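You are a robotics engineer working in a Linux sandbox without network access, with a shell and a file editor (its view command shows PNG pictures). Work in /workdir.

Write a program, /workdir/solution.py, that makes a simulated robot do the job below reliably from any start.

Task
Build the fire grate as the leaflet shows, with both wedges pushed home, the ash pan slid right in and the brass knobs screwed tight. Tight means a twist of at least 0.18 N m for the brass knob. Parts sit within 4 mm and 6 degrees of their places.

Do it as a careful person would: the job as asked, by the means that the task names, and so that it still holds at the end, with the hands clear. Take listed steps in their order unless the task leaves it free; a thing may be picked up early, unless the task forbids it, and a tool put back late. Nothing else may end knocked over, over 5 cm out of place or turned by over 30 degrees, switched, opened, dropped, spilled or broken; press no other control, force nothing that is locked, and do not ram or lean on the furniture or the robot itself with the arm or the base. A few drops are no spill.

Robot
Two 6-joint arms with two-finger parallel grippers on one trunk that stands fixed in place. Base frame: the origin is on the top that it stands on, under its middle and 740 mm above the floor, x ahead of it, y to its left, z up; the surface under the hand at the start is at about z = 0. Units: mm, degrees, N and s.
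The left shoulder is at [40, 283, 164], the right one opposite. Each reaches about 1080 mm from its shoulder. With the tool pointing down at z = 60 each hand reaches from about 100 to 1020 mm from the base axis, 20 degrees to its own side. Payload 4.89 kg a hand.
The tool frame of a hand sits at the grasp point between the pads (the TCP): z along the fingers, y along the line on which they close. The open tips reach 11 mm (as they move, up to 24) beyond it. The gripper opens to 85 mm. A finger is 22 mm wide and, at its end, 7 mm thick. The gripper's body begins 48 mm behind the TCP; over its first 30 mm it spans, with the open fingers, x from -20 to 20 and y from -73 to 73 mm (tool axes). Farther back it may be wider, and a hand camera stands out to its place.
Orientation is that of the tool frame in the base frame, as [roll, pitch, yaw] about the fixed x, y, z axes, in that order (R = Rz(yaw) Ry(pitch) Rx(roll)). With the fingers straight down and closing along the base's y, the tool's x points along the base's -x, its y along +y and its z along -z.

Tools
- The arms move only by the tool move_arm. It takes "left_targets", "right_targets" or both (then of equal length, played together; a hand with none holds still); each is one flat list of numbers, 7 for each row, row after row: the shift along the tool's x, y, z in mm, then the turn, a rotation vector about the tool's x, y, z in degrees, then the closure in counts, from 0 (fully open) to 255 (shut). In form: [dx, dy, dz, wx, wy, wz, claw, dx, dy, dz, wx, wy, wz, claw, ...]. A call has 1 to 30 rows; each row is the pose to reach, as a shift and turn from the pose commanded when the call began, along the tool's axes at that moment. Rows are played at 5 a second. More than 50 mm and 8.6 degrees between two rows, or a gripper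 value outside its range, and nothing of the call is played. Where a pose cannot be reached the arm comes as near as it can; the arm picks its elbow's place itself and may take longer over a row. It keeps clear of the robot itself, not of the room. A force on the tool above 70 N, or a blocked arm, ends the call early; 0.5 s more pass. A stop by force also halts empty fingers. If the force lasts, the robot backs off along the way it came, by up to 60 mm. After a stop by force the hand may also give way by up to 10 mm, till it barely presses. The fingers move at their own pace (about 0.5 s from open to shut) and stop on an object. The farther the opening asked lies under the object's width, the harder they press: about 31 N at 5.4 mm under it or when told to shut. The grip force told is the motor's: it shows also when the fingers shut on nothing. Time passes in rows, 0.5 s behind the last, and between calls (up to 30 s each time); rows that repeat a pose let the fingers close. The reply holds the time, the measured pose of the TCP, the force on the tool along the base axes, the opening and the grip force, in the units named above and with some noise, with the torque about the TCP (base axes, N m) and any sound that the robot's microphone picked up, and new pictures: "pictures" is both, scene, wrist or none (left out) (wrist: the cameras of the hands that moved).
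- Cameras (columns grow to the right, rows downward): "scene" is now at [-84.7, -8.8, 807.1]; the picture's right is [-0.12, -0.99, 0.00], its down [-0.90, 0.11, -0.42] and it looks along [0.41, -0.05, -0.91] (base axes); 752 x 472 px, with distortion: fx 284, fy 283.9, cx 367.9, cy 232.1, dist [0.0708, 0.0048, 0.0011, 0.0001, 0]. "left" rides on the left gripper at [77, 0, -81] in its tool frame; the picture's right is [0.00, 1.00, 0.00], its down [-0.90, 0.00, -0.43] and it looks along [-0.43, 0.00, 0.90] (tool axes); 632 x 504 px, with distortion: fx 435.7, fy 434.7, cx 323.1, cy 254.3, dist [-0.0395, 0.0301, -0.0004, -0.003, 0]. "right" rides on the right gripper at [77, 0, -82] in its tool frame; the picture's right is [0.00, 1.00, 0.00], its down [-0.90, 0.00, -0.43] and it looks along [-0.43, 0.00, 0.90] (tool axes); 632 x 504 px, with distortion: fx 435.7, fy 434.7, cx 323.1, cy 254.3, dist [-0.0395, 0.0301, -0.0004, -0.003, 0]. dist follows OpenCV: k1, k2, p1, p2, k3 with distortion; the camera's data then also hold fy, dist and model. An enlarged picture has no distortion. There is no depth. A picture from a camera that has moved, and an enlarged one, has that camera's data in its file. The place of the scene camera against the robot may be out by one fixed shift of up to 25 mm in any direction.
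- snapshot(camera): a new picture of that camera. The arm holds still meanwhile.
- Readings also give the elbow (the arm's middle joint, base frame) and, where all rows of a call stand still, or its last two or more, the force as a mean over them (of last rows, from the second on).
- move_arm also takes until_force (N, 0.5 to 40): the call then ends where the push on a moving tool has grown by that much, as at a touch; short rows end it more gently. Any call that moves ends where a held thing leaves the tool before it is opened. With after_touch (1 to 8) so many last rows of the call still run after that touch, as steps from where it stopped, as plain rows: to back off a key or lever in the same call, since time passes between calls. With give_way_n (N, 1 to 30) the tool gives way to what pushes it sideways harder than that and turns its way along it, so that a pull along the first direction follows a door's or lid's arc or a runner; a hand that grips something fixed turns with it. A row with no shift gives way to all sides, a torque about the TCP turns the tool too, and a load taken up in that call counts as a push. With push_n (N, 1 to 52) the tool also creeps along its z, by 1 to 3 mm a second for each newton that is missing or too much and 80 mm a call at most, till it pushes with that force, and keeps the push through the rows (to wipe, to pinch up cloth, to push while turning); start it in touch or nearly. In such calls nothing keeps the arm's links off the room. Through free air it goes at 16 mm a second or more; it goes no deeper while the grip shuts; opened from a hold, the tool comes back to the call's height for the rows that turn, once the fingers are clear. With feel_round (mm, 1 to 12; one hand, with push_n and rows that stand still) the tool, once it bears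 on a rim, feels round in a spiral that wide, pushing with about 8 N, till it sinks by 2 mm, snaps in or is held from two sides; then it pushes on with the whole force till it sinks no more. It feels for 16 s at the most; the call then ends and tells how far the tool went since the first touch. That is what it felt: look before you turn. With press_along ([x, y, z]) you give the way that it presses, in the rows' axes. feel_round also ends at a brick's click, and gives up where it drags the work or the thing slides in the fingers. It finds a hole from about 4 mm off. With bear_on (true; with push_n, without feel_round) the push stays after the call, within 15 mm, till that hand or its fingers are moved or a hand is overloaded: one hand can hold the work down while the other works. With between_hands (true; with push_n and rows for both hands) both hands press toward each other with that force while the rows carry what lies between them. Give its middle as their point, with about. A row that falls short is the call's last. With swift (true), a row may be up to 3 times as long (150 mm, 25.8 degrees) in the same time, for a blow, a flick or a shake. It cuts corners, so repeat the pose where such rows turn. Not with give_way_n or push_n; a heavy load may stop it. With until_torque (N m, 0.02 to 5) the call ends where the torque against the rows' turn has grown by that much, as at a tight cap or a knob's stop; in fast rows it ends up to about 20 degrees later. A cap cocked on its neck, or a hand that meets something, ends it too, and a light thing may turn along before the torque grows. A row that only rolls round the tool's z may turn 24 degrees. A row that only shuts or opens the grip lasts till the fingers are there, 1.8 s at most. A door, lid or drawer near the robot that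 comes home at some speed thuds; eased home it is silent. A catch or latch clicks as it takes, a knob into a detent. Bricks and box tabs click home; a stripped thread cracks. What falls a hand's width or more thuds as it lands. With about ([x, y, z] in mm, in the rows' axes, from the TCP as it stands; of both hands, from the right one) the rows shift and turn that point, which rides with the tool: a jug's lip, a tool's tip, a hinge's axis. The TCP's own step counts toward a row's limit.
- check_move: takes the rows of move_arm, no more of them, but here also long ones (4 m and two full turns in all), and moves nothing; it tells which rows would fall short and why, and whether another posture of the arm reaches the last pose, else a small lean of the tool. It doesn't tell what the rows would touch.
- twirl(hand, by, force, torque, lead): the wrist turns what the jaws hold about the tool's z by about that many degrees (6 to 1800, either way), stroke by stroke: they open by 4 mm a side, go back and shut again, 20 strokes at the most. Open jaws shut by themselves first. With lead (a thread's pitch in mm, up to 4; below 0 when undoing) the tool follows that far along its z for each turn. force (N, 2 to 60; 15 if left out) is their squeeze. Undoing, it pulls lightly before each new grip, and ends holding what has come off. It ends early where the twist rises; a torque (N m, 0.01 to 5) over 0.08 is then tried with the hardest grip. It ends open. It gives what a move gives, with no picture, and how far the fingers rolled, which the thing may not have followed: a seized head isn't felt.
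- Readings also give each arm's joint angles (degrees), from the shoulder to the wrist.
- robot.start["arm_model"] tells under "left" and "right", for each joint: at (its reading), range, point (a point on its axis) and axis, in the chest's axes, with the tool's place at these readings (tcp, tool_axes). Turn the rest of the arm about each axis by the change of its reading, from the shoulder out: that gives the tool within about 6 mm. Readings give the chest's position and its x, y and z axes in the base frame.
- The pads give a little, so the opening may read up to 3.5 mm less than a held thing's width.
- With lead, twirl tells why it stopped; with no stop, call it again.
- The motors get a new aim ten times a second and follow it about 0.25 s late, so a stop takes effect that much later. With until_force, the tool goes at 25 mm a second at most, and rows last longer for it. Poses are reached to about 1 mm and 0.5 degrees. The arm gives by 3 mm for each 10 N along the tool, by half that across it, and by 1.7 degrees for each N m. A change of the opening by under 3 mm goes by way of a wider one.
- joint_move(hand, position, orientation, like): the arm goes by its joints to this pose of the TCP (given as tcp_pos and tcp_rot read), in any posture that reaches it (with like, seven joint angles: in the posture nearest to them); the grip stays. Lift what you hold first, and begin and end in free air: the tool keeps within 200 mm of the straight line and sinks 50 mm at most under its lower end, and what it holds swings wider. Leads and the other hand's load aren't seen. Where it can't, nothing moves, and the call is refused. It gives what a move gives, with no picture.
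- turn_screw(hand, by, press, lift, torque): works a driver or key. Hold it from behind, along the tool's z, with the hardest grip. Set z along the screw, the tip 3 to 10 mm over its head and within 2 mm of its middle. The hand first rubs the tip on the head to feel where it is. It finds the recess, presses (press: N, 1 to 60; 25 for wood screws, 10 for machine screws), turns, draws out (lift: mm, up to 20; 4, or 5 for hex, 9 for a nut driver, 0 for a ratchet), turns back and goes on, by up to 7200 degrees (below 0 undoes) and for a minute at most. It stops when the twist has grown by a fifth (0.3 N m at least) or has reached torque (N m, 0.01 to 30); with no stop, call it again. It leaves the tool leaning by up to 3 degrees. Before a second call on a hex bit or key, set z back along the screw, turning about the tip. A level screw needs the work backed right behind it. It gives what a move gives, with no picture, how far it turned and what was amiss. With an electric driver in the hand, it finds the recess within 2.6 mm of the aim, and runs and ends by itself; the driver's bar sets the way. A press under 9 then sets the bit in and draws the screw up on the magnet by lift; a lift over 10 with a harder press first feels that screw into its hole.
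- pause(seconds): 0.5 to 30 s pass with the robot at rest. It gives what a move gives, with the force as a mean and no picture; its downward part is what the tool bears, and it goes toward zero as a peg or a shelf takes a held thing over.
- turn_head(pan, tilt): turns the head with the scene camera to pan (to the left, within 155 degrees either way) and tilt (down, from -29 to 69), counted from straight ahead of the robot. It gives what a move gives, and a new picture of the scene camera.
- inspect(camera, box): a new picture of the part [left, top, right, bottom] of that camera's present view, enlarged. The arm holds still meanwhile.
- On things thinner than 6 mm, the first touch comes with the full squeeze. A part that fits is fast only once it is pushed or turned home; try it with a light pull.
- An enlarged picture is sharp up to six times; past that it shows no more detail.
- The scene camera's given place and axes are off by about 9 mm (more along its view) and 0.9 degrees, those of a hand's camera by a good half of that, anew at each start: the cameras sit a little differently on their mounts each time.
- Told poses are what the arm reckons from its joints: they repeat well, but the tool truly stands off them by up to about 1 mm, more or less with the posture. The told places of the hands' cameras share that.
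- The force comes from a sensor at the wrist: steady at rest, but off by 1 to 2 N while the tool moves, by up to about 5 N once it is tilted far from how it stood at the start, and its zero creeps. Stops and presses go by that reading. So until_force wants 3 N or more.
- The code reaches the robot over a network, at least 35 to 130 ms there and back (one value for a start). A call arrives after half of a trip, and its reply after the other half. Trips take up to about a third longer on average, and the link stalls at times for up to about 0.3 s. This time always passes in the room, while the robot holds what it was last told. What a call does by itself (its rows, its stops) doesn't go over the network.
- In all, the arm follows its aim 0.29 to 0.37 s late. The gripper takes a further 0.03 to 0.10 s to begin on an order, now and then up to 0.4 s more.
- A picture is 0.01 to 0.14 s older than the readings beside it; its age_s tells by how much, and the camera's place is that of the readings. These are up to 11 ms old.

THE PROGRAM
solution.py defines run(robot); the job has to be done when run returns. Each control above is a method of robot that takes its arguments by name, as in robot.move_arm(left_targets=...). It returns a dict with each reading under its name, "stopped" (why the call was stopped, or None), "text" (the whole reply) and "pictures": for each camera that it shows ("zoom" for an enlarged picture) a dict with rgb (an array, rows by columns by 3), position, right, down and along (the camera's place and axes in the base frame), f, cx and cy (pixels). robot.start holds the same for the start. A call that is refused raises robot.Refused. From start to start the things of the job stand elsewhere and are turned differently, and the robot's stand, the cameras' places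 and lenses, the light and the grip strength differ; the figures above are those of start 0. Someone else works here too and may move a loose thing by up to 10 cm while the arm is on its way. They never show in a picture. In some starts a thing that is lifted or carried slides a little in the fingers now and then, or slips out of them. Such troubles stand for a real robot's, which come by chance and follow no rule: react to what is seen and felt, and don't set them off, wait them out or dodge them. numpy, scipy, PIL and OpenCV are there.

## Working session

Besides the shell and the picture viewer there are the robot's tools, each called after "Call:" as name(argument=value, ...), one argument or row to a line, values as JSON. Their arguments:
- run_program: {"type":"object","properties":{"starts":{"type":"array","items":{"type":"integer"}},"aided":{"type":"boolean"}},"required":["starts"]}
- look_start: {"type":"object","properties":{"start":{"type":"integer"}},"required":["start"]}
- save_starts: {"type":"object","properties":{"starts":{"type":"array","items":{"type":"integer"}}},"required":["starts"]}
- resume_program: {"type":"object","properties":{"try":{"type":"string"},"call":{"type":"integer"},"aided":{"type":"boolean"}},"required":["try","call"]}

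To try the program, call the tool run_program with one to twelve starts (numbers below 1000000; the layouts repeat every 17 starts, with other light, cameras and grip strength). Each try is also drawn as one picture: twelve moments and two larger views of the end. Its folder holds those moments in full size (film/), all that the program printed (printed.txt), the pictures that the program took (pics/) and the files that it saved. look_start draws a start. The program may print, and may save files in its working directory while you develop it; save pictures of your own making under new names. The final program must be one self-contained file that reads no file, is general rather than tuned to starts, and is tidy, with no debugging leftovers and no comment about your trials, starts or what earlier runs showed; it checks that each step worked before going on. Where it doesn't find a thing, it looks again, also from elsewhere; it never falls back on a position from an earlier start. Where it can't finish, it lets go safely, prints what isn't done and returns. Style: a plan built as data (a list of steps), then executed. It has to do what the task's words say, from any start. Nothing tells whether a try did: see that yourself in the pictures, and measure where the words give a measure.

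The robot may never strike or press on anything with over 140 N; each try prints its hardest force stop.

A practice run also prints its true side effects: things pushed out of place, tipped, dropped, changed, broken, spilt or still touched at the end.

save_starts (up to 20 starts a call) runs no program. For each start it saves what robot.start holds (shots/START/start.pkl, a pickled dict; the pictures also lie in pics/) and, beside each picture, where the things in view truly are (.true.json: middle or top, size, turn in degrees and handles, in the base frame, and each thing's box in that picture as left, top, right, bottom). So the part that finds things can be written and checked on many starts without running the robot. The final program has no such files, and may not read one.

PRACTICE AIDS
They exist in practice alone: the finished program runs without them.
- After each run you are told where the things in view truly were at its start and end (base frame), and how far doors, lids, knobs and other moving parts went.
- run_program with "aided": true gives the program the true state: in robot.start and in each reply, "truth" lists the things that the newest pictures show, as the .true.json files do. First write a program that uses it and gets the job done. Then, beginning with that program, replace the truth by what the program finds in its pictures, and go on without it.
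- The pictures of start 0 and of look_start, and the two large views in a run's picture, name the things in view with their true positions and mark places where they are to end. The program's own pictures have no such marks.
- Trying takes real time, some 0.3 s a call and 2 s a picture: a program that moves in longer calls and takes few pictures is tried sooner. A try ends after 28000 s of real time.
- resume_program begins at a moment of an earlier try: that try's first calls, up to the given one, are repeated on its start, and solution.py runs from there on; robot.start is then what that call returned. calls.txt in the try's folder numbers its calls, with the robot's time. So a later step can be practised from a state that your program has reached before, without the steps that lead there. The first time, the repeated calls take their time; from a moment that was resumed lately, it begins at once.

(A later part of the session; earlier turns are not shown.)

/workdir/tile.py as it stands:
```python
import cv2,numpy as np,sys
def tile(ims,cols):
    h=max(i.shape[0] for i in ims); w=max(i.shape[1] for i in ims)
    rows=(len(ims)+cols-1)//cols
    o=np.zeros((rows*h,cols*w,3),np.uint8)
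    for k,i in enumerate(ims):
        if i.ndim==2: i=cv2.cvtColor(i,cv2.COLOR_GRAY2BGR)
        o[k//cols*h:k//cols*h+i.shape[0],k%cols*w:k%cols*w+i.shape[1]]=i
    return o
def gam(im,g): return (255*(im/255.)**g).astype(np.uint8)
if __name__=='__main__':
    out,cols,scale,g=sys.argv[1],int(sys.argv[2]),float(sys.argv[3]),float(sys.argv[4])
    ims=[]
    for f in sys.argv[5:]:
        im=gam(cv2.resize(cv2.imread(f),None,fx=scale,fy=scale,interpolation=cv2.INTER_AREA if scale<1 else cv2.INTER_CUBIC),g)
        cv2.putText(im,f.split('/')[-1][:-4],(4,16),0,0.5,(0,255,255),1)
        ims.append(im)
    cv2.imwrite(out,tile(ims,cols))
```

```bash
cd /workdir; cat src/0_doc.py src/a_geom.py src/b_shape.py src/c_parts.py
```

```text
"""Builds the fire grate with two arms.

PLAN, at the end, lists the leaflet's steps. The robot first calibrates its cameras on the frame and finds the parts by
fitting models of them to its pictures. For each step it chooses a hand and a grasp, brings the part over the frame,
measures both again, sets the part in by touch and looks whether it sits. After any trouble it frees its hands, looks
over the table again and goes on from what it finds there.
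"""
import math
from collections import Counter, namedtuple
from functools import cached_property, lru_cache
from itertools import islice, product, takewhile

import cv2
import numpy as np
from scipy.optimize import least_squares
from scipy.spatial import ConvexHull
from scipy.spatial.distance import cdist
from scipy.spatial.transform import Rotation

# ---------------------------------------------------------------------------
# Poses (4 x 4 matrices, mm) and arm kinematics (degrees)
# ---------------------------------------------------------------------------

X, Y, Z = np.eye(3)
HANDS = ("left", "right")


def pose(p=(0, 0, 0), R=None):
    T = np.eye(4)
    T[:3, 3] = p
    if R is not None:
        T[:3, :3] = R
    return T


def shift(x=0.0, y=0.0, z=0.0):
    return pose((x, y, z))


def turn(axis, degrees):
    return pose(R=cv2.Rodrigues(np.asarray(axis, float) * math.radians(degrees))[0])


def flat(x, y, yaw, z=0.0):
    return shift(x, y, z) @ turn(Z, yaw)


def inv(T):
    return pose(-T[:3, :3].T @ T[:3, 3], T[:3, :3].T)


def carry(T, points):
    return np.asarray(points, float) @ T[:3, :3].T + T[:3, 3]


def twist(v):
    """The pose for a shift (mm) and a rotation vector (degrees)."""
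    return pose(v[:3], cv2.Rodrigues(np.radians(np.asarray(v[3:6], float)))[0])


def untwist(T):
    return np.r_[T[:3, 3], Rotation.from_matrix(T[:3, :3]).as_rotvec(degrees=True)]


def gap(A, B):
    """Distance and angle between two poses."""
    v = untwist(inv(A) @ B)
    return np.linalg.norm(v[:3]), np.linalg.norm(v[3:])


def unit(v):
    return np.asarray(v, float) / np.linalg.norm(v)


def wrap(a):
    return (a + 180.0) % 360.0 - 180.0


def heading(v):
    return math.degrees(math.atan2(v[1], v[0]))


DOWN = pose(R=np.diag([-1.0, 1.0, -1.0]))
MIRROR = np.diag([1.0, -1.0, 1.0, 1.0])
JOINT_LOW = np.array([-170.0, -95.0, 2.0, -66.0, -170.0, -175.0])
JOINT_HIGH = np.array([170.0, 112.0, 159.0, 273.0, 170.0, 175.0])
UPPER_ARM, FOREARM, WRIST_SIDE, WRIST_AHEAD, WRIST_TO_TCP = 425.0, 392.0, 134.0, 100.0, 242.0
# Base, shoulder, upper arm, elbow, forearm and the three wrist links: how many balls, and their radius.
LINKS = ((5, 68), (4, 63), (11, 58), (4, 63), (12, 48), (5, 46), (4, 46), (4, 44))
BALL_LINKS = np.repeat(np.arange(len(LINKS)), [count for count, _ in LINKS])
FIXED_BALLS = LINKS[0][0] + 1
BALL_RADII = np.array([LINKS[link][1] for link in BALL_LINKS], float)
BALL_WEIGHTS = np.vstack([np.linspace(*np.eye(9)[i:i + 2], count) for i, (count, _) in enumerate(LINKS)])


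class Kinematics:
    """Elbow-up kinematics of one arm; the left arm is the right one mirrored."""

    def __init__(self, hand, root):
        self.root = np.asarray(root, float)
        self.mirror = MIRROR if hand == "left" else np.eye(4)

    def polar(self, T):
        """A tool pose as swing, reach, height, pitch, fifth and sixth joint; None if too near."""
        L = self.mirror @ pose(-self.root) @ T @ self.mirror
        wrist = L[:3, 3] - WRIST_TO_TCP * L[:3, 2]
        square = wrist[0] ** 2 + wrist[1] ** 2 - WRIST_SIDE ** 2
        if square < 1.0:
            return None
        reach = math.sqrt(square)
        swing = wrap(heading(wrist) - heading((reach, WRIST_SIDE)))
        L = turn(Z, -swing) @ L
        z = L[:3, 2]
        pitch = heading((-z[2], -z[0]))
        fifth = 90.0 - math.degrees(math.asin(np.clip(z[1], -1, 1)))
        rest = turn(X, fifth - 90.0) @ turn(Y, -pitch) @ L
        return np.array([swing, reach, wrist[2], pitch, fifth, -heading(-rest[:3, 0])])

    def from_polar(self, c):
        swing, reach, height, pitch, fifth, sixth = c
        L = (turn(Z, swing) @ shift(reach, WRIST_SIDE, height) @ turn(Y, pitch) @ turn(X, 90.0 - fifth)
             @ turn(Z, -sixth) @ DOWN @ shift(z=WRIST_TO_TCP))
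        return pose(self.root) @ self.mirror @ L @ self.mirror

    def joints(self, T):
        """The joint angles for a tool pose, or None if it is out of reach."""
        c = self.polar(T)
        if c is None:
            return None
        swing, reach, height, pitch, fifth, sixth = c
        a = reach - WRIST_AHEAD * math.cos(math.radians(pitch))
        b = height + WRIST_AHEAD * math.sin(math.radians(pitch))
        cosine = (a * a + b * b - UPPER_ARM ** 2 - FOREARM ** 2) / (2 * UPPER_ARM * FOREARM)
        if abs(cosine) > 1:
            return None
        elbow = math.acos(cosine)
        shoulder = heading((b, a)) - heading((UPPER_ARM + FOREARM * cosine, FOREARM * math.sin(elbow)))
        elbow = math.degrees(elbow)
        q = np.array([swing, shoulder, elbow, shoulder + elbow - pitch, fifth, sixth])
        return q if np.all(q > JOINT_LOW) and np.all(q < JOINT_HIGH) else None

    def balls(self, q, T):
        """The links as a chain of balls (x, y, z, radius), in the order of LINKS."""
        shoulder, forearm = math.radians(q[1]), math.radians(q[1] + q[2])
        elbow = UPPER_ARM * np.array([math.sin(shoulder), 0, math.cos(shoulder)])
        wrist = elbow + FOREARM * np.array([math.sin(forearm), 0, math.cos(forearm)])
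        knots = carry(pose(self.root) @ self.mirror @ turn(Z, q[0]),
                      [-150 * Z, 10 * Z, 160 * Y, elbow + 160 * Y, elbow + 20 * Y, wrist - 13 * Y, wrist + 146 * Y])
        knots = np.r_[knots, carry(T, [-(WRIST_TO_TCP + 12) * Z, -150 * Z])]
        return np.c_[BALL_WEIGHTS @ knots, BALL_RADII]


# ---------------------------------------------------------------------------
# Shapes: unions of convex solids, with sample points along their edges
# ---------------------------------------------------------------------------

def box(x0, x1, y0, y1, z0, z1):
    return np.array([(x, y, z) for x in (x0, x1) for y in (y0, y1) for z in (z0, z1)], float)


def stack(*levels):
    """A solid through centred rectangles, each given as (z, half length, half width)."""
    return np.array([(i * a, j * b, z) for z, a, b in levels for i in (-1, 1) for j in (-1, 1)], float)


def lathe(*levels, sides=24):
    """A round solid through circles, each given as (z, radius)."""
    angles = np.arange(sides) * 2 * math.pi / sides
    return np.array([(r * math.cos(a), r * math.sin(a), z) for z, r in levels for a in angles])


def plate(outline, half):
    """An outline in x and z, given a thickness along y."""
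    return np.array([(x, y, z) for x, z in outline for y in (-half, half)], float)


def eye(radius, hole, corners, z0, z1):
    """A round boss with a regular hole that is 2 * hole across its flats."""
    step = 2 * math.pi / corners
    solids = []
    for k in range(corners):
        rim = [(radius, (k - 0.5 + i * corners / 24) * step) for i in range(24 // corners + 1)]
        rim += [(hole / math.cos(step / 2), (k + i) * step) for i in (-0.5, 0.5)]
        solids.append(np.array([(r * math.cos(a), r * math.sin(a), z) for r, a in rim for z in (z0, z1)]))
    return solids


def moved(solids, x=0.0, y=0.0, z=0.0):
    return [s + (x, y, z) for s in solids]


def both_sides(solids, axis=0):
    return solids + [s * (1 - 2 * np.eye(3)[axis]) for s in solids]


BALL = lathe((-0.97, 0.4), (-0.4, 0.97), (0.4, 0.97), (0.97, 0.4), sides=8)


class Shape:
    def __init__(self, solids, spacing=3.0):
        self.solids, self.spacing = solids, spacing
        self.corners = np.vstack(solids)
        self.middle = (self.corners.min(0) + self.corners.max(0)) / 2
        self.half = self.corners.max(0) - self.middle
        self.radius = np.linalg.norm(self.corners - self.middle, axis=1).max()
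        planes, samples = [], []
        for solid in solids:
            hull = ConvexHull(solid)
            planes.append(np.unique(hull.equations.round(5), axis=0))
            for face, neighbours in enumerate(hull.neighbors):
                for k, other in enumerate(neighbours):
                    n1, n2 = hull.equations[face, :3], hull.equations[other, :3]
                    if other > face and n1 @ n2 < 0.9995:
                        a, b = solid[np.delete(hull.simplices[face], k)]
                        count = max(1, round(np.linalg.norm(b - a) / spacing))
                        samples += [(a + (b - a) * (i + 0.5) / count, unit(b - a), n1, n2) for i in range(count)]
        self.planes = np.vstack(planes)
        self.first_plane = np.cumsum([0] + [len(p) for p in planes[:-1]])
        p, tangent, n1, n2 = np.array(samples).transpose(1, 0, 2)
        cosine = np.sum(n1 * n2, 1, keepdims=True)
        open_air = np.ones(len(p), bool)
        for n, m in ((n1, n2), (n2, n1)):
            into_face = (cosine * n - m) / np.sqrt(1 - cosine ** 2)
            open_air &= self.distance(p + 0.2 * into_face + 0.05 * n) > 0
        self.points, self.tangents, self.n1, self.n2 = p[open_air], tangent[open_air], n1[open_air], n2[open_air]
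        self.sharp = cosine[open_air, 0] < 0.85
        self.cloud = np.r_[self.points, self.corners]

    def distance(self, points):
        """Roughly how far points lie outside the shape; negative inside."""
        heights = points @ self.planes[:, :3].T + self.planes[:, 3]
        return np.maximum.reduceat(heights, self.first_plane, axis=1).min(1)

    def nearest(self, points, limit):
        """The least distance to any of the points, if under the limit."""
        points = points[np.all(np.abs(points - self.middle) < self.half + limit, 1)]
        return min(limit, self.distance(points).min()) if len(points) else limit

    def hides(self, points, viewer, swell):
        """Which points the shape hides from a viewer; all in the shape's own axes."""
        rays = viewer - points
        along = np.clip(np.sum((self.middle - points) * rays, 1) / np.sum(rays * rays, 1), 0, 1)
        hidden = np.linalg.norm(points + along[:, None] * rays - self.middle, axis=1) < self.radius + 2 * abs(swell)
        if hidden.any():
            height = points[hidden] @ self.planes[:, :3].T + self.planes[:, 3] - swell
            rise = rays[hidden] @ self.planes[:, :3].T + 1e-9
            t = -height / rise
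            enter = np.maximum.reduceat(np.where(rise < 0, t, 0), self.first_plane, axis=1).clip(0)
            leave = np.minimum.reduceat(np.where(rise > 0, t, 1), self.first_plane, axis=1).clip(None, 1)
            hidden[hidden] = ((enter < leave) & (leave < 1)).any(1)
        return hidden


# ---------------------------------------------------------------------------
# The kit. The frame's x runs across the grate and its y from front to back.
# ---------------------------------------------------------------------------

SIDE, FRONT, SLOT, NOTCH = 122.0, -97.0, 93.0, 31.0


def frame_solids():
    lug = [stack((48, 5.8, 6.8), (65.2, 5.8, 6.8)), stack((77.2, 5.8, 6.8), (81, 5.8, 6.8), (87, 2.9, 3.5)),
           *both_sides([box(-5.8, 5.8, 3.4, 6.8, 65.2, 77.2)], 1)]
    cheek = np.array([(x, y, z) for x in (94.3, 113.8) for y, z in ((2, 40), (6.8, 40), (6.8, 82), (5, 82), (2, 75.5))])
    slot = [*both_sides([cheek], 1), box(94.3, 113.8, -6.8, 6.8, 34.4, 40),
            plate([(105.5, 40), (113.8, 40), (113.8, 81), (110, 81), (105.5, 72)], 2)]
    side = [box(109, 135.5, -90, 99.8, 0, 7.5), box(116.6, 127.5, -87, 86.3, 34.2, 48),
            box(114.3, 129.8, 86.3, 99.8, 7.5, 48), *moved(lug, SIDE), *moved(slot, y=SLOT),
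            *moved(eye(13.3, 6.3, 4, 0, 55.8), SIDE, FRONT)]
    tooth = stack((47.8, 8.9, 4.8), (52, 8.9, 4.8), (56, 6.1, 4.8))
    bearer = [box(-116.6, 116.6, -4.8, 4.8, 34.6, 47.8)] + [tooth + X * (i - 3.5) * NOTCH for i in range(8)]
    return both_sides(side) + both_sides(moved(bearer, y=45), 1) + [box(-109, 109, 72.2, 79.8, 0.5, 8)]


def bar_solids():
    cuts = [[(54.6, 5), (52.8, 14.6)], [(65.7, 8.9), (60, 16.7)], [(73.1, 18.7), (64.7, 22.8)],
            [(79.3, 37.3), (70.4, 39.9)]]
    half = [plate(a + b, 5.9) for a, b in zip(cuts, cuts[1:])]
    half.append(plate([(27.5, 0), (36.7, 0), (39.2, 2), (39.2, 5), (27.5, 5)], 5.9))
    return both_sides(half) + [stack((5, 54.6, 5.9), (14.6, 52.8, 5.9))]


def keeper_solids():
    end = [box(128.8, 141.6, -11.3, 11.3, 0, 8), *both_sides([box(115, 128.8, 7.8, 11.3, 0, 8)], 1)]
    return both_sides(end) + [box(-115, 115, -11.3, 11.3, 0, 8)]


def fireback_solids():
    half = [(103, 0), (105, 4), (105, 60.6), (101, 68.6), (93, 74.8), (75, 82.2), (55, 87.1), (35, 90), (12, 91.6)]
    return [plate(half + [(-x, z) for x, z in half], 1.4)]


def pan_solids():
    outer, inner = ([(97.6 * i + r * math.cos(a), 51.6 * j + r * math.sin(a))
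                     for k, (i, j) in enumerate(((1, 1), (-1, 1), (-1, -1), (1, -1)))
                     for a in np.radians(90 * k + np.arange(0, 91, 30))] for r in (8, 6.5))
    section = (outer, 12), (outer, 23.8), (inner, 23.8), (inner, 0.3)
    walls = [np.array([(*ring[k], z) for k in (i - 1, i) for ring, z in section]) for i in range(len(outer))]
    return walls + [np.array([(*p, z) for p in inner for z in (0.3, 2)]), box(-6.7, 6.7, -96, -59, 10, 18.5),
                    lathe((1, 10.8), (24.6, 10.8), (26.6, 8.3)) - 96 * Y]


def twisted_rail_solids():
    end = [*moved(eye(10.9, 3.7, 12, 0, 12), SIDE), box(60, 113, -4.1, 4.1, 1.9, 10.1)]
    return both_sides(end) + [carry(shift(z=6) @ turn(Y, 90), lathe((-60, 5.2), (60, 5.2), sides=12))]


def holder_solids(half_length, height):
    return [box(-half_length, half_length, -16, 16, 0, height), box(-half_length - 22, half_length + 22, -12, 12, 0, 3)]


SHAPES = {kind: Shape(solids, spacing) for kind, solids, spacing in (
    ("frame", frame_solids(), 3.0),
    ("bar", bar_solids(), 3.0),
    ("keeper", keeper_solids(), 3.0),
    ("wedge", [box(-6.8, 6.8, -6.7, 6.7, 0, 17.8), plate([(6.8, 0), (6.8, 12.4), (48.5, 6.6), (48.5, 0)], 2.6)], 1.5),
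    ("fireback", fireback_solids(), 3.0),
    ("pan", pan_solids(), 4.0),
    ("post", [stack((0, 4, 4), (4, 5.8, 5.8), (104.2, 5.8, 5.8), (107.8, 4.3, 4.3)),
              lathe((54, 9), (58, 11.3), (61.8, 11.4)), lathe((107, 2.9), (128, 2.9), (129, 2.1), sides=16)], 2.0),
    ("plain rail", both_sides(moved(eye(13, 6.8, 4, 0, 12), SIDE)) + [box(-111, 111, -5.7, 5.7, 0.5, 11)], 3.0),
    ("twisted rail", twisted_rail_solids(), 3.0),
    ("knob", [lathe((0, 8.9), (5.2, 8.9), (7.2, 6.9)),
              lathe(*[(20.4 - 14 * math.cos(a), 14 * math.sin(a)) for a in np.radians(np.arange(25, 180, 15))],
                    sides=16)], 3.0),
    ("fireback holder", holder_solids(60, 31), 3.0),
    ("post holder", holder_solids(48, 30), 3.0),
    ("table", [box(-400, 400, -600, 600, -30, 0)], 20.0),
    ("leaflet", [plate([(-2, 0), (148, 265), (152, 0)], 210)], 10.0),
    ("mast", [lathe((0, 54), (80, 54), sides=12) - 5 * X, box(-120, 80, -28, 28, 76, 116),
              np.r_[lathe((100, 24), sides=8), lathe((750, 24), sides=8) - 200 * X]], 10.0),
)}
OPEN = 85


def finger_reach(opening):
    """How far the finger tips stand out beyond the TCP."""
    return math.sqrt(57.15 ** 2 - (opening / 2 - 5) ** 2) - 32.5


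@lru_cache(maxsize=None)
def gripper_shape(opening):
    h, tip = opening / 2, finger_reach(opening)
    knuckle = max(h + 34, 67)
    sections = [(7.5, h, h + 13.5, tip - 33), (14.5, h, h + 32, tip - 43), (18, h / 2, h + 37, tip - 52),
                (21, 0, knuckle, -64), (21, 0, knuckle, -78), (21, 0, 38, -100)]
    link = np.array([(i * x, y, z) for x, y0, y1, z in sections for i in (-1, 1) for y in (y0, y1)])
    finger = [box(-11, 11, h, h + 6.5, tip - 37.5, tip), box(-7.5, 7.5, h, h + 13.5, tip - 37.5, tip - 6), link]
    body = [stack((-48, 21, 40), (-78, 30, 40), (-104, 38, 30)), lathe((-104, 39), (-142, 39), sides=8),
            box(-56, -30, -22, 22, -126, -84), box(64, 102, -17, 17, -122, -80), box(30, 80, -17, 17, -142, -110)]
    return Shape(both_sides(finger, 1) + body, 12.0)


class Body:
    """Something with a pose, which may ride on another body."""

    def __init__(self, kind, local, on=None):
        self.kind, self.local, self.on = kind, local, on
        self.shape = SHAPES.get(kind)

    @property
    def T(self):
        return self.local if self.on is None else self.on.T @ self.local

    def put(self, T, on=None):
        self.local, self.on = T if on is None else inv(on.T) @ T, on

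    @property
    def middle(self):
        return carry(self.T, self.shape.middle)

    @property
    def lowest(self):
        return carry(self.T, self.shape.corners)[:, 2].min()


def gripper(T, opening):
    body = Body("gripper", T)
    body.shape = gripper_shape(round(np.clip(opening, 0, OPEN)))
    return body


def separation(a, b, limit):
    L = inv(a.T) @ b.T
    if np.linalg.norm(carry(L, b.shape.middle) - a.shape.middle) > a.shape.radius + b.shape.radius + limit:
        return limit
    return b.shape.nearest(carry(inv(L), a.shape.cloud), a.shape.nearest(carry(L, b.shape.cloud), limit))
```

```bash
cd /workdir; cat src/g_survey.py
```

```text
# ---------------------------------------------------------------------------
# Looking over the table
# ---------------------------------------------------------------------------

ON_TABLE = {"pan": 1, "keeper": 1, "plain rail": 1, "twisted rail": 1, "bar": 7, "knob": 2, "wedge": 2}
PARTS = {"fireback": 1, "post": 2, **ON_TABLE}
LAID_OUT = {"fireback holder": 1, "post holder": 1, **ON_TABLE}
WALL_GAP = 8.0
# Spots on the hand's own half of the table (from the table's middle), each with the bearing to look along.
SURVEY_ROUNDS = ([(-200, 170, -160), (-130, 340, 135), (-30, 470, 90), (210, 340, 10)],
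                 [(200, 480, 70), (30, 280, 0), (-150, 500, 120), (-280, 250, 170), (-200, 0, -130)])


class Bench(Rig):
    """The rig, and what it knows of the things on the table."""

    def __init__(self, robot):
        super().__init__(robot)
        self.table = Body("table", shift(350))
        self.leaflet = Body("leaflet", shift(550))
        self.frame = Body("frame", shift(350))
        self.lost, self.haunts = [], []
        self.searches = 0

    def parts(self, kind=None):
        return [body for body in self.bodies if body.kind in PARTS and kind in (None, body.kind)]

    # The first look round

    def survey(self):
        close_views, views = self.get_bearings(), self.head_views()
        self.fit_furniture([self.overview, *views])
        for spots in SURVEY_ROUNDS:
            views += self.hand_views(spots)
            chart = Chart(views, self.table, self.bodies)
            found = [body for kind, count in LAID_OUT.items() for body in chart.find(kind, count)]
            fine_tune(close_views + views, [self.frame, *found], self.bodies + found)
            self.fit_furniture([self.overview, *views])
            missing = Counter(PARTS) - Counter(body.kind for body in found)
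            if not missing:
                break
        for body in found:
            body.put(body.T @ turn(Z, 180 * (body.kind == "fireback" and body.T[0, 1] < 0)))
        self.bodies += found
        self.lost = [Body(kind, self.table.T) for kind in missing.elements()]
        self.search_table(views)

    def get_bearings(self):
        """Finds the table, the leaflet and the frame. Returns the views of the frame that calibrate the cameras."""
        for body in (self.leaflet, self.table):
            scan(sights_of([self.overview], [body], self.bodies), sliding(body, 200, 8), 9, 25000)
            self.bodies += [body] * (body is self.leaflet)
        self.place_wall(doubt=30)
        for arm in self.arms:
            self.park(arm)
        self.bodies.append(self.frame)
        for swerve in (0, 30, -30):
            self.frame.local = self.find_frame()
            bearings = np.add((90, 0, -90, -180), swerve)
            left, right = (self.circle(arm, self.frame.middle, arm.side * bearings, 65) for arm in self.arms)
            views = [self.zoom(self.frame.middle, 520), *left, *right]
            if min(len(left), len(right)) > 1 and calibrate(views, self.frame) > 0.7:
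                return views
            self.head.local = camera_pose(self.robot.start["pictures"]["scene"])
            for arm in self.arms:
                arm.mount.local = arm.nominal_mount
        raise Trouble("the cameras do not agree on the frame")

    def fit_furniture(self, views):
        for body in (self.leaflet, self.table):
            scan(sights_of(views, [body], self.bodies), sliding(body, 60, 3), 5, 2000)
            adjust(sights_of(views, [body], self.bodies), [sliding(body, 10, 2)], (6, 4, 3, 2))
            if support(sights_of(views, [body], self.bodies)) < 0.35:
                raise Trouble(f"the {body.kind} was not found")
        self.place_wall(doubt=0)

    def place_wall(self, doubt):
        self.wall = carry(self.table.T, self.table.shape.half * Y)[1] + WALL_GAP - doubt

    def find_frame(self):
        middle = self.table.T[:3, 3]
        for arm in (None, *self.arms):
            view, trials = self.look_at(arm, middle, 0, distance=480) if arm else self.zoom(middle, 750), []
            for yaw in range(0, 360, 90) if view else ():
                frame = Body("frame", pose(middle) @ turn(Z, yaw))
                scan(sights_of([view], [frame]), sliding(frame, 200, 50), 10, 20000)
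                level = frame.T
                adjust(sights_of([view], [frame]), [Slack(frame, (8, 8, 15, 1, 1, 3))], (8, 6, 4, 3, 2, 1.5))
                trials.append((support(sights_of([view], [frame])), yaw, level))
            print('   frame', [round(t[0], 2) for t in trials])  #DBG
            if arm:
                self.park(arm)
            if trials and max(trials)[0] > 0.7:
                return max(trials)[2]
        raise Trouble("the frame was not found")

    def head_views(self):
        return [self.zoom(carry(self.table.T, (x, y, 0)), 900) for x in (190, -170) for y in (-270, 270)]

    def hand_views(self, spots):
        views = []
        for arm in self.arms:
            views += [self.look_at(arm, carry(self.table.T, (x, arm.side * y, 0)), arm.side * bearing)
                      for x, y, bearing in spots]
            self.park(arm)
        return list(filter(None, views))

    def circle(self, arm, spot, bearings, dip):
        """A hand's pictures of one spot from several sides."""
        views = [self.look_at(arm, spot, bearing, dip, 340) for bearing in bearings]
        self.park(arm)
        return list(filter(None, views))

    # Looking again

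    def lose(self, part):
        part.put(part.T)
        self.bodies.remove(part)
        self.lost.append(part)

    def has_moved(self, body, views):
        """Whether the views show that a body is not where it is thought to be."""
        double = Body(body.kind, body.T)
        sights = sights_of(views, [double], [other for other in self.bodies if other is not body])
        if not well_seen(sights) or sum(s.matches()[1] for s in sights) < 5 * body.shape.radius / body.shape.spacing:
            return False
        share = settle(sights, floating(double, 2, 3))
        if share < 0.65 or drift(double, body.T) > 5: print('   doubt', body.kind, body.middle.round(), round(share, 2), round(drift(double, body.T), 1))  #DBG
        return share < (0.45 if body.on is self.frame else 0.55) or drift(double, body.T) > 8

    def refind_frame(self, views):
        before = self.frame.local
        scan(sights_of(views, [self.frame], self.bodies), sliding(self.frame, 120, 45), 9, 20000)
        if refit(views, [self.frame], self.bodies, 5, 3) < BORNE_OUT:
            self.frame.local = before

    def refind_leaflet(self):
        views, double = [self.zoom(self.leaflet.middle, 1000)], Body("leaflet", self.leaflet.T)
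        others = [body for body in self.bodies if body is not self.leaflet]
        scan(sights_of(views, [double], others), sliding(double, 120, 35), 8, 15000)
        adjust(sights_of(views, [double], others), [sliding(double, 10, 2)], (6, 4, 3, 2))
        print('   leaflet', [round(support(sights_of(views, [b], others)), 2) for b in (self.leaflet, double)], round(drift(double, self.leaflet.T)))  #DBG
        before, after = (support(sights_of(views, [body], others)) for body in (self.leaflet, double))
        if after > max(0.4, before + 0.1):
            self.leaflet.local = double.T

    def search(self, views):
        """Checks the known things against the views, and looks in them for the lost ones."""
        if self.has_moved(self.frame, views):
            self.refind_frame(views)
        for part in self.parts():
            if part.on not in self.arms and self.has_moved(part, views):
                self.lose(part)
        self.dump('search', views)  #DBG
        for part in sorted(self.lost, key=lambda part: -part.shape.radius) * min(2, len(self.lost)):
            kind, likely = part.kind, [body.T for body in (part, *self.haunts) if body.kind == part.kind]
            found = part in self.lost and Clues(views, self.table, self.bodies, kind == "knob").find(kind, likely)
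            if found:
                self.lost.remove(part)
                self.bodies.append(found)

    def search_around(self, point):
        """Searches one spot, from other sides each time."""
        self.searches += 1
        spot, bearings = np.r_[point[:2], 30], np.arange(90, -200, -120) + 45 * self.searches % 120
        near, far = sorted(self.arms, key=lambda arm: -arm.side * spot[1])
        views = self.circle(near, spot, near.side * bearings, 60) + self.circle(far, spot, far.side * bearings[1:], 60)
        self.search([self.zoom(spot, 560), *views])

    def search_table(self, views):
        """Follows up what views of the whole table leave unexplained, until nothing is lost."""
        for spot in Clues(views, self.table, self.bodies).spots(6) if self.lost else ():
            if self.lost:
                self.search_around(spot)

    def take_stock(self, spot):
        """Looks at what lies around a spot, and farther afield while anything is lost."""
        self.refind_leaflet()
        self.search_around(spot)
        for part in list(self.lost):
            if part in self.lost and math.dist(part.middle[:2], spot[:2]) > 80:
                self.search_around(part.middle)
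        if self.lost:
            self.search_table(self.head_views() + self.hand_views(sum(SURVEY_ROUNDS, [])))
```

```bash
cd /workdir; cat src/d_view.py
```

```text
# ---------------------------------------------------------------------------
# Pictures, and fitting bodies to their edges
# ---------------------------------------------------------------------------

DIRECTIONS = 8
UNSEEN = 255


def sample(image, uv):
    uv = np.asarray(uv, np.float32)
    return cv2.remap(image, uv[..., 0], uv[..., 1], cv2.INTER_LINEAR, borderMode=cv2.BORDER_REPLICATE)


def ramp(value, zero, one):
    return np.clip((value - zero) / (one - zero), 0, 1)


def thinned(count, most):
    return np.linspace(0, count - 1, min(count, most)).astype(int)


class View(Body):
    """An undistorted picture from a camera that sits at `mount` on a tool pose."""

    def __init__(self, picture, tool, mount, balls, grippers):
        super().__init__("view", np.eye(4))
        self.tool, self.mount, self.grippers = tool, mount, grippers
        self.focal = np.array([picture["f"], picture.get("fy", picture["f"])])
        self.centre = np.array([picture["cx"], picture["cy"]])
        self.K = np.array([[self.focal[0], 0, self.centre[0]], [0, self.focal[1], self.centre[1]], [0, 0, 1]])
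        self.rgb = np.ascontiguousarray(picture["rgb"])
        self.size = self.rgb.shape[1::-1]
        self.clear = np.ones(self.rgb.shape[:2], np.uint8)
        if picture.get("dist") is not None:
            maps = cv2.initUndistortRectifyMap(self.K, np.array(picture["dist"]), None, self.K, self.size, cv2.CV_32FC1)
            self.rgb = cv2.remap(self.rgb, *maps, cv2.INTER_CUBIC, borderMode=cv2.BORDER_REPLICATE)
            self.clear = cv2.remap(self.clear, *maps, cv2.INTER_NEAREST)
        cv2.rectangle(self.clear, (0, 0), (self.size[0] - 1, self.size[1] - 1), 0, 5)
        self.paint(self.clear, [ball[:3] + BALL * (ball[3] + 5) for ball in balls], np.eye(4), 0)

    @property
    def T(self):
        return self.tool @ self.mount.local @ self.local

    def pixels(self, local):
        return local[..., :2] / np.maximum(local[..., 2:], 5.0) * self.focal + self.centre

    def project(self, points):
        return self.pixels(carry(inv(self.T), points))

    def cells(self, uv):
        uv = np.clip(uv + 0.5, 0, np.subtract(self.size, 1)).astype(int)
        return uv[..., 1], uv[..., 0]

    def paint(self, mask, solids, T, value):
        L = inv(self.T) @ T
        for solid in solids:
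            local = carry(L, solid)
            if local[:, 2].max() > 20:
                cv2.fillConvexPoly(mask, cv2.convexHull(self.pixels(local).round().astype(np.int32)), value)

    @cached_property
    def image(self):
        """Smoothed, on a scale on which grain is about even."""
        return cv2.GaussianBlur(2 * np.sqrt(self.rgb.astype(np.float32) + 10), (0, 0), 0.8)

    @cached_property
    def grain(self):
        return max(0.12, float(np.median(np.linalg.norm(self.image[::3, 2::3] - self.image[::3, :-2:3], axis=2))))

    def edge_maps(self, wanted=True):
        """For each direction, how far each pixel is from a wanted edge that runs across it."""
        dx, dy = (cv2.Sobel(self.image, cv2.CV_32F, *order) * (10 / self.grain) for order in ((1, 0), (0, 1)))
        channel = np.hypot(dx, dy).argmax(2)[..., None]
        dx, dy = (np.take_along_axis(d, channel, 2)[..., 0] for d in (dx, dy))
        edges = wanted & (cv2.Canny(dx.astype(np.int16), dy.astype(np.int16), 100, 200, L2gradient=True) > 0)
        angle = np.arctan2(dy, dx)
        maps = np.array([cv2.distanceTransform(np.uint8(~(edges & (np.abs(np.sin(angle - a)) < 0.4))), cv2.DIST_L2, 3)
                         for a in np.arange(DIRECTIONS, dtype=np.float32) * math.pi / DIRECTIONS])
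        return np.where(self.clear, maps.clip(0, UNSEEN - 1).round(), UNSEEN).astype(np.uint8)

    @cached_property
    def all_edges(self):
        return self.edge_maps()

    def fitness(self, maps, R, t, points, tangents, tolerance, unseen=0.35):
        """For each of many poses of some edge points, how many of them lie near an edge that runs their way."""
        L = inv(self.T)
        rows = np.float32(self.K @ np.dstack([L[:3, :3] @ R, carry(L, t)]))
        probe = np.float32(np.c_[np.r_[points, points + tangents], np.ones(2 * len(points))])
        u, v, depth = (rows[:, k] @ probe.T for k in range(3))
        depth = np.maximum(depth, 20)
        (u, ahead_u), (v, ahead_v), (depth, _) = (np.split(a, 2, axis=1) for a in (u / depth, v / depth, depth))
        direction = np.rint(np.arctan2(u - ahead_u, ahead_v - v) * (DIRECTIONS / math.pi)).astype(int) % DIRECTIONS
        column, row = ((a + 0.5).clip(0, most - 1).astype(int) for a, most in zip((u, v), self.size))
        distance, width = maps[direction, row, column], 1 + float(tolerance * self.focal[0]) / depth
        return np.where(distance == UNSEEN, unseen, np.exp(-(distance / width) ** 2)).sum(1)

    def nearest_edges(self, uv, normal, reach):
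        """For each point, the offset in pixels to the likeliest edge along its normal, and a weight up to 1."""
        line = uv[:, None] + np.arange(-reach - 2, reach + 3)[None, :, None] * normal[:, None]
        side = normal[:, None, ::-1] * (1.5, -1.5)
        profile = sum(sample(self.image, line + k * side) for k in (-1, 0, 1)) / 3
        strength = np.linalg.norm(profile[:, 2:] - profile[:, :-2], axis=2)
        before, here, after = strength[:, :-2], strength[:, 1:-1], strength[:, 2:]
        offsets = np.arange(-reach, reach + 1)
        merit = np.where((here >= before) & (here > after), here, 0) * np.exp(-(offsets / reach) ** 2)
        best = np.arange(len(uv)), merit.argmax(1)
        a, b, c = before[best], here[best], after[best]
        offset = offsets[best[1]] + np.clip((c - a) / (2 * np.maximum(2 * b - a - c, 1e-6)), -0.5, 0.5)
        return offset, np.where(merit[best] > 0, ramp(b, 2.5 * self.grain, 2.5 * self.grain + 2), 0)


class Sight:
    """The edge points of one body that nothing hides in one view."""

    def __init__(self, view, body, screens=(), most=400):
        self.view, self.body, shape = view, body, body.shape
        viewer = carry(inv(body.T), view.T[:3, 3])
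        front1, front2 = (np.sum((viewer - shape.points) * n, 1) > 0 for n in (shape.n1, shape.n2))
        i = np.flatnonzero((front1 != front2) | (front1 & shape.sharp))
        i = i[np.all(np.abs(view.project(carry(body.T, shape.points[i])) / view.size - 0.5) < 0.6, 1)]
        i = i[thinned(len(i), 2 * most)]
        i = i[~shape.hides(shape.points[i] + 0.1 * (shape.n1[i] + shape.n2[i]), viewer, 0.0)]
        for other in [*screens, *view.grippers]:
            if other is not body and len(i):
                L = inv(other.T) @ body.T
                swell = 1.5 if other.kind == "gripper" else 0.3
                i = i[~other.shape.hides(carry(L, shape.points[i]), carry(L, viewer), swell)]
        self.points, self.tangents = shape.points[i], shape.tangents[i]
        beside = self.points + 0.1 * (shape.n1[i] + shape.n2[i])
        self.outline = (front1 != front2)[i] & ~shape.hides(beside, 2 * beside - viewer, 0.0)

    @property
    def L(self):
        return inv(self.view.T) @ self.body.T

    def project(self):
        """Pixels, their normals, pixels per mm, and which points can be used."""
        L = self.L
        local = carry(L, self.points)
        uv = self.view.pixels(local)
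        along = self.view.pixels(local + self.tangents @ L[:3, :3].T) - uv
        length = np.linalg.norm(along, axis=1) + 1e-9
        scale = self.view.focal[0] / np.maximum(local[:, 2], 20)
        usable = (self.view.clear[self.view.cells(uv)] > 0) & (local[:, 2] > 20) & (length > 0.3 * scale)
        return uv, along[:, ::-1] * (1, -1) / length[:, None], np.median(scale), usable

    def matches(self):
        """How many outline points lie on an edge of the picture, and how many could."""
        uv, normal, scale, usable = self.project()
        usable &= self.outline
        offset, weight = self.view.nearest_edges(uv, normal, round(1.5 + scale))
        return np.sum(usable & (weight > 0.15) & (np.abs(offset) < 0.8 + 0.7 * scale)), usable.sum()


def sights_of(views, bodies, screens=()):
    sights = [Sight(view, body, screens) for view in views for body in bodies]
    return [s for s in sights if s.outline.sum() >= 5]


def support(sights):
    """The share of the outline that the pictures bear out."""
    hits, total = np.sum([(0, 4)] + [s.matches() for s in sights], 0)
    return float(hits / total)


class Slack:
    """Lets a body's pose vary along and about the given axes (a pose in the body's own axes)."""

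    def __init__(self, body, amounts, axes=np.eye(4)):
        self.body, self.amounts = body, np.asarray(amounts, float)
        self.before, self.after = body.local @ axes, inv(axes)

    def apply(self, x):
        self.body.local = self.before @ twist(x * self.amounts) @ self.after


def sliding(body, mm, degrees):
    """Slack for a body that stands on something level."""
    return Slack(body, (mm, mm, 0, 0, 0, degrees), inv(body.T) @ pose(body.middle))


def floating(body, mm, degrees):
    """Slack in every direction."""
    return Slack(body, np.repeat([mm, degrees], 3), pose(body.shape.middle))


def adjust(sights, slacks, reaches=(2.5, 1.5, 1.0, 0.8)):
    """Least-squares fit to the edges that lie within each reach (mm); slack amounts are standard deviations."""
    x = np.zeros((len(slacks), 6))
    free = [(i, k) for i, slack in enumerate(slacks) for k in np.flatnonzero(slack.amounts)]
    where = tuple(np.transpose(free))
    for reach in reaches:
        nudged = []
        for i, k in free:
            slacks[i].apply(x[i] + 0.01 * np.eye(6)[k])
            nudged.append([s.L for s in sights])
            slacks[i].apply(x[i])
        H, g = np.eye(len(free)), -x[where]
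        for s, poses in zip(sights, zip(*nudged)):
            uv, normal, scale, usable = s.project()
            offset, weight = s.view.nearest_edges(uv, normal, max(2, round(reach * scale)))
            weight *= usable * np.where(s.outline, 1, 0.4) / (1 + (offset / (0.4 * reach * scale + 0.3)) ** 2) ** 2
            weight /= 1 + (0.4 * scale) ** 2
            J, L = np.zeros((len(free), len(uv))), s.L
            for row, other in zip(J, poses):
                if not np.array_equal(other, L):
                    row[:] = 100 * np.sum((s.view.pixels(carry(other, s.points)) - uv) * normal, 1)
            H += (J * weight) @ J.T
            g += J @ (weight * offset)
        x[where] += np.linalg.solve(H, g)
        for slack, value in zip(slacks, x):
            slack.apply(value)


def scan(sights, slack, tolerance, count=600):
    """Random coarse-to-fine search within a slack, for when a body is too far off for `adjust`."""
    rng, axes, probes = np.random.default_rng(0), slack.body.T @ inv(slack.after), []
    for s in sights:
        i, L = np.flatnonzero(s.outline), inv(axes) @ s.body.T
        i = i[thinned(len(i), 90)]
        probes.append((s.view, carry(L, s.points[i]), s.tangents[i] @ L[:3, :3].T))

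    def merit(x):
        v = x * slack.amounts
        R, t = axes[:3, :3] @ Rotation.from_rotvec(v[:, 3:], degrees=True).as_matrix(), carry(axes, v[:, :3])
        total = sum(view.fitness(view.all_edges, R, t, *probe, tolerance) for view, *probe in probes)
        return (total + 1) * (1 - 0.01 * np.sum(x * x, 1))

    x = rng.uniform(-1, 1, (count, 6)) * (slack.amounts > 0)
    x[0] = 0
    travel = slack.amounts * np.repeat([1, math.radians(slack.body.shape.radius)], 3)
    while True:
        scores = np.concatenate([merit(chunk) for chunk in np.array_split(x, len(x) // 2000 + 1)])
        best = x[np.argsort(-scores)[:15]]
        if tolerance < 0.8:
            return slack.apply(best[0])
        spread = np.minimum(0.5, 0.7 * tolerance / (travel + 1e-9)) * (travel > 0)
        x = np.r_[best, (np.repeat(best, 20, 0) + rng.normal(size=(300, 6)) * spread).clip(-1, 1)]
        tolerance *= 0.6


def settle(sights, slack):
    """Fits within a slack while each view may be off a little. Returns the support."""
    shifts = [Slack(view, np.r_[1, 1, 0, 0, 0, 0] * math.dist(view.T[:3, 3], slack.body.middle) / 350)
              for view in dict.fromkeys(s.view for s in sights)]
    adjust(sights, [slack, *shifts], (3.5, 2.5, 1.5, 1.0))
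    share = support(sights)
    for each in shifts:
        each.apply(np.zeros(6))
    return share


def calibrate(views, frame):
    """Finds where the cameras sit on their mounts, and the frame, from views of it. Returns the poorest support."""
    marks, seen = box(-SIDE, SIDE, FRONT, SLOT, 0, 80), []
    for view in views:
        double = Body("frame", frame.T)
        scan(sights_of([view], [double]), Slack(double, (60, 60, 25, 0, 0, 5)), 7, 12000)
        adjust(sights_of([view], [double]), [Slack(double, (5, 5, 10, 1, 1, 2))], (5, 4, 3, 2, 1.5))
        seen.append(carry(inv(view.T) @ double.T, marks))
    slacks = [sliding(frame, 40, 5)] + [Slack(m, (12, 12, 12, 1, 1, 1)) for m in dict.fromkeys(v.mount for v in views)]

    def misfit(x):
        for slack, value in zip(slacks, x.reshape(-1, 6)):
            slack.apply(value)
        return np.r_[x, np.ravel([carry(v.T, p) - carry(frame.T, marks) for v, p in zip(views, seen)])]

    misfit(least_squares(misfit, np.zeros(6 * len(slacks)), loss="soft_l1").x)
    slacks = [Slack(s.body, s.amounts / 2) for s in slacks] + [Slack(v, (0.3, 0.3, 0.3, 0, 0, 0.03)) for v in views]
    adjust(sights_of(views, [frame]), slacks, (3, 2, 1.5, 1, 0.8))
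    return min(support(sights_of([view], [frame])) for view in views)


def fine_tune(views, bodies, screens):
    """Refines the cameras' mounts together with the places of things that stand all over the table."""
    for _ in range(2):
        slacks = [sliding(body, 4, 2) for body in bodies if body.on is None]
        slacks += [Slack(mount, (4, 4, 4, 0.6, 0.6, 0.6)) for mount in dict.fromkeys(view.mount for view in views)]
        slacks += [Slack(view, (0.2, 0.2, 0.2, 0, 0, 0.02)) for view in views]
        adjust(sights_of(views, bodies, screens), slacks, (5, 4, 3, 2, 1.5, 1))
```

```bash
cd /workdir; cat off.py; cat runs/024_start82/printed.txt; ls runs/024_start82 runs/024_start82/pics; cat runs/024_start82/calls.txt | cut -c1-150
```

```text
import pickle,sys,time,glob,os
for f in sorted(glob.glob('/workdir/src/[a-w]_*.py')): exec(compile(open(f).read(),f,'exec'))
from tile import tile,gam
np.set_printoptions(suppress=True,precision=2,linewidth=170)
M0=twist([77,0,-81,-20,-20,88.38])
KIN={h:Kinematics(h,(60,420*(1 if h=='left' else -1),164)) for h in HANDS}
def told(p):
    u,_,w=np.linalg.svd(np.c_[p['right'],p['down'],p['along']]); return pose(p['position'],u@w)
def load(run):
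    L=pickle.load(open(f'/workdir/runs/{run}/log.pkl','rb'))
    mounts={h:Body('mount',M0.copy()) for h in HANDS}; mounts['scene']=Body('mount',told(L[0]['pic']))
    st=pickle.load(open(f'/workdir/shots/{run.split("start")[1]}/start.pkl','rb'))
    V=[]
    for l in L:
        both=l.get('both') or {h:pose(st[h+'_tcp_pos'])@DOWN for h in HANDS}
        balls=np.vstack([KIN[h].balls(KIN[h].joints(both[h]),both[h]) for h in HANDS])
        gs=[Body('gripper',both[h]) for h in HANDS]
        for g in gs: g.shape=gripper_shape(85)
        tool=np.eye(4) if l['cam']=='scene' else pose(l['tcp'][:3,3],told(l['pic'])[:3,:3]@M0[:3,:3].T)
        v=View(l['pic'],tool,mounts[l['cam']],balls,gs); v.tag=l['tag']; v.cam=l['cam']; v.told=told(l['pic']); V.append(v)
    return V,mounts
def draw(v,bodies,g=.7,screens=None):
    im=gam(v.rgb[...,::-1],g).copy(); m=v.clear.copy()
    for b in v.grippers: v.paint(m,b.shape.solids,b.T,0)
    im[cv2.morphologyEx(m,cv2.MORPH_GRADIENT,np.ones((2,2)))>0]=(255,0,255)
    for s in sights_of([v],bodies,bodies if screens is None else screens):
        uv,_,_,ok=s.project()
        for q,o in zip(uv[ok],s.outline[ok]): cv2.circle(im,tuple(int(round(a*16)) for a in q),14,(0,0,255) if o else (0,255,0),-1,cv2.LINE_AA,4)
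    return im
def xyy(T): return np.r_[T[:2,3],heading(T[:3,0])]
def loadcal(s):
    V,M=load(f'006_start{s}'); m,F=pickle.load(open('/workdir/cal.pkl','rb'))[s]
    for k in M: M[k].local=m[k]
    return V,M,Body('frame',F)
def ray(v,u,w): return v.T[:3,3],unit(v.T[:3,:3]@np.r_[((u,w)-v.centre)/v.focal,1])
def tri(*o):
    A=np.zeros((3,3));b=np.zeros(3)
    for n,u,w in o:
        c,d=ray(n,u,w); P=np.eye(3)-np.outer(d,d); A+=P; b+=P@c
    return np.linalg.solve(A,b)
def on(v,u,w,ax=2,val=0):
    c,d=ray(v,u,w); return c+d*(val-c[ax])/d[ax]
import json
class Dummy:
    class Refused(Exception): pass
    def __init__(s,start): s.start=start
def start_of(run):
    p=f'/workdir/runs/{run}/start.pkl'
    return pickle.load(open(p if os.path.exists(p) else f'/workdir/shots/{run.split("start")[1]}/start.pkl','rb'))
def pic(path):
    d=json.load(open(path[:-4]+'.json')); d['rgb']=cv2.imread(path)[...,::-1].copy(); return d
def pic_views(job,run,lo,hi):
    V=[]
    for f in sorted(glob.glob(f'/workdir/runs/{run}/pics/*.png'))[3:][lo:hi]:
        p=pic(f); cam=f.split('_')[-1][:-4]
        for a in job.arms: a.local=camera_pose(p)@inv(a.nominal_mount) if a.hand==cam else a.stands[0].gripper.T
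        V.append(job.view(p,{a.hand:a for a in job.arms}.get(cam))); V[-1].cam=cam
    return V
RESUME,LAST=None,99
exec(compile(open('/workdir/src/y_dev.py').read(),'y_dev','exec')); np.set_printoptions(precision=1)
def job_at(run,ck=0,cls=None,robot=None):
    c=pickle.load(open(f'/workdir/runs/{run}/ck{ck if isinstance(ck,str) else "%02d"%ck}.pkl','rb')); job=(cls or Job)(robot or Dummy(start_of(run)),PLAN)
    load_state(job,c); return job
def why(self,p,other,ignore=()):
    if p.q is None: return 'reach'
    balls,dots,whole=p.balls,np.vstack(p.dots),p.whole; moving=balls[BALL_LINKS>0]; m=np.minimum(p.q-JOINT_LOW,JOINT_HIGH-p.q)
    r={'joint%d'%m.argmin():5*(m.min()-2),'wall':self.wall-(whole[6:,1]+whole[6:,3]).max()-LINK_MARGIN,'table':(moving[:,2]-moving[:,3]).min()-LINK_MARGIN,
       'wrist':ball_gap(dots,balls[BALL_LINKS<6])-LINK_MARGIN,'own':ball_gap(np.r_[p.dots[0],balls[BALL_LINKS>4]],balls[BALL_LINKS<3])-OWN_ARM_MARGIN,'other':ball_gap(whole,other)-OTHER_ARM_MARGIN}
    for i,b in enumerate(self.bodies):
        if b not in ignore and b.on not in self.arms:
            r[b.kind+str(i)]=min(separation(x,b,30) for x in p.bodies); l=carry(inv(b.T),moving[:,:3])
            r['link-'+b.kind+str(i)]=(np.maximum(b.shape.distance(l),np.linalg.norm((np.abs(l-b.shape.middle)-b.shape.half).clip(0),axis=1))-moving[:,3]).min()-LINK_MARGIN
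    k=min(r,key=r.get); return '%s:%.0f'%(k,r[k])
def load_views(d):
    V=[]
    for png,f,c,clear,T,gs in d:
        G=[Body('gripper',g) for g,o in gs]
        for g,(_,o) in zip(G,gs): g.shape=gripper_shape(round(o))
        v=View(dict(rgb=cv2.imdecode(png,1),f=f[0],fy=f[1],cx=c[0],cy=c[1]),T,Body('mount',np.eye(4)),[],G); v.clear=np.unpackbits(clear).reshape(v.clear.shape); V.append(v)
    return V
def read_log(run):
    f=open(f'/workdir/runs/{run}/log.pkl','rb'); L={}
    while True:
        try: n,*rest=pickle.load(f); L[n]=rest
        except EOFError: return L
def show_log(run,lo,hi):
    for n,(name,kw,r) in read_log(run).items():
        if lo<=n<=hi and name in('move_arm','twirl'):
            h=kw.get('hand') or [k for k in kw if 'targets' in k][0].split('_')[0]
            print(n,name,h,len(kw.get(h+'_targets',[]))//7,kw.get('until_force',''),r['time'],r[h+'_tcp_pos'],'F',r[h+'_contact_force'],'w',r[h+'_opening'],r[h+'_finger_force'],(r['stopped'] or '')[:70])
def at_call(job,L,n):
    for a in job.arms: a.read(L[n][2]); a.aim=a.T; a.jaws=float(a.opening)
Trouble: the leaflet was not found
Not done: bar 1, bar 7, bar 2, bar 6, bar 3, bar 5, bar 4, keeper, left wedge in, left wedge home, right wedge in, right wedge home, fireback, ash pan in, ash pan home, left post, right post, plain rail, twisted rail, left knob in, left knob home, right knob in, right knob home
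runs/024_start82:
calls.txt
film
film.png
pics
printed.txt
solution.py

runs/024_start82/pics:
000_left.json
000_left.png
000_right.json
000_right.png
000_scene.json
000_scene.png
003_zoom.json
003_zoom.png
006_left.json
006_left.png
008_left.json
008_left.png
011_left.json
011_left.png
013_left.json
013_left.png
019_right.json
019_right.png
021_right.json
021_right.png
024_right.json
024_right.png
026_right.json
026_right.png
030_zoom.json
030_zoom.png
031_zoom.json
031_zoom.png
032_zoom.json
032_zoom.png
034_zoom.json
034_zoom.png
035_zoom.json
035_zoom.png
1 2.1 s move_arm
2 3.9 s move_arm
3 4.0 s inspect
4 8.3 s move_arm
5 8.5 s snapshot
6 12.3 s move_arm
7 12.5 s snapshot
8 16.4 s move_arm
9 16.5 s snapshot
10 20.4 s move_arm
11 20.5 s snapshot
12 24.0 s move_arm
13 27.4 s move_arm
14 31.1 s move_arm
15 31.2 s snapshot
16 34.7 s move_arm
17 34.8 s snapshot
18 38.7 s move_arm
19 38.8 s snapshot
20 42.7 s move_arm
21 42.8 s snapshot
22 46.3 s move_arm
23 49.7 s move_arm
24 49.8 s inspect
25 51.2 s inspect
26 51.3 s inspect
27 51.4 s inspect
28 51.6 s inspect
```

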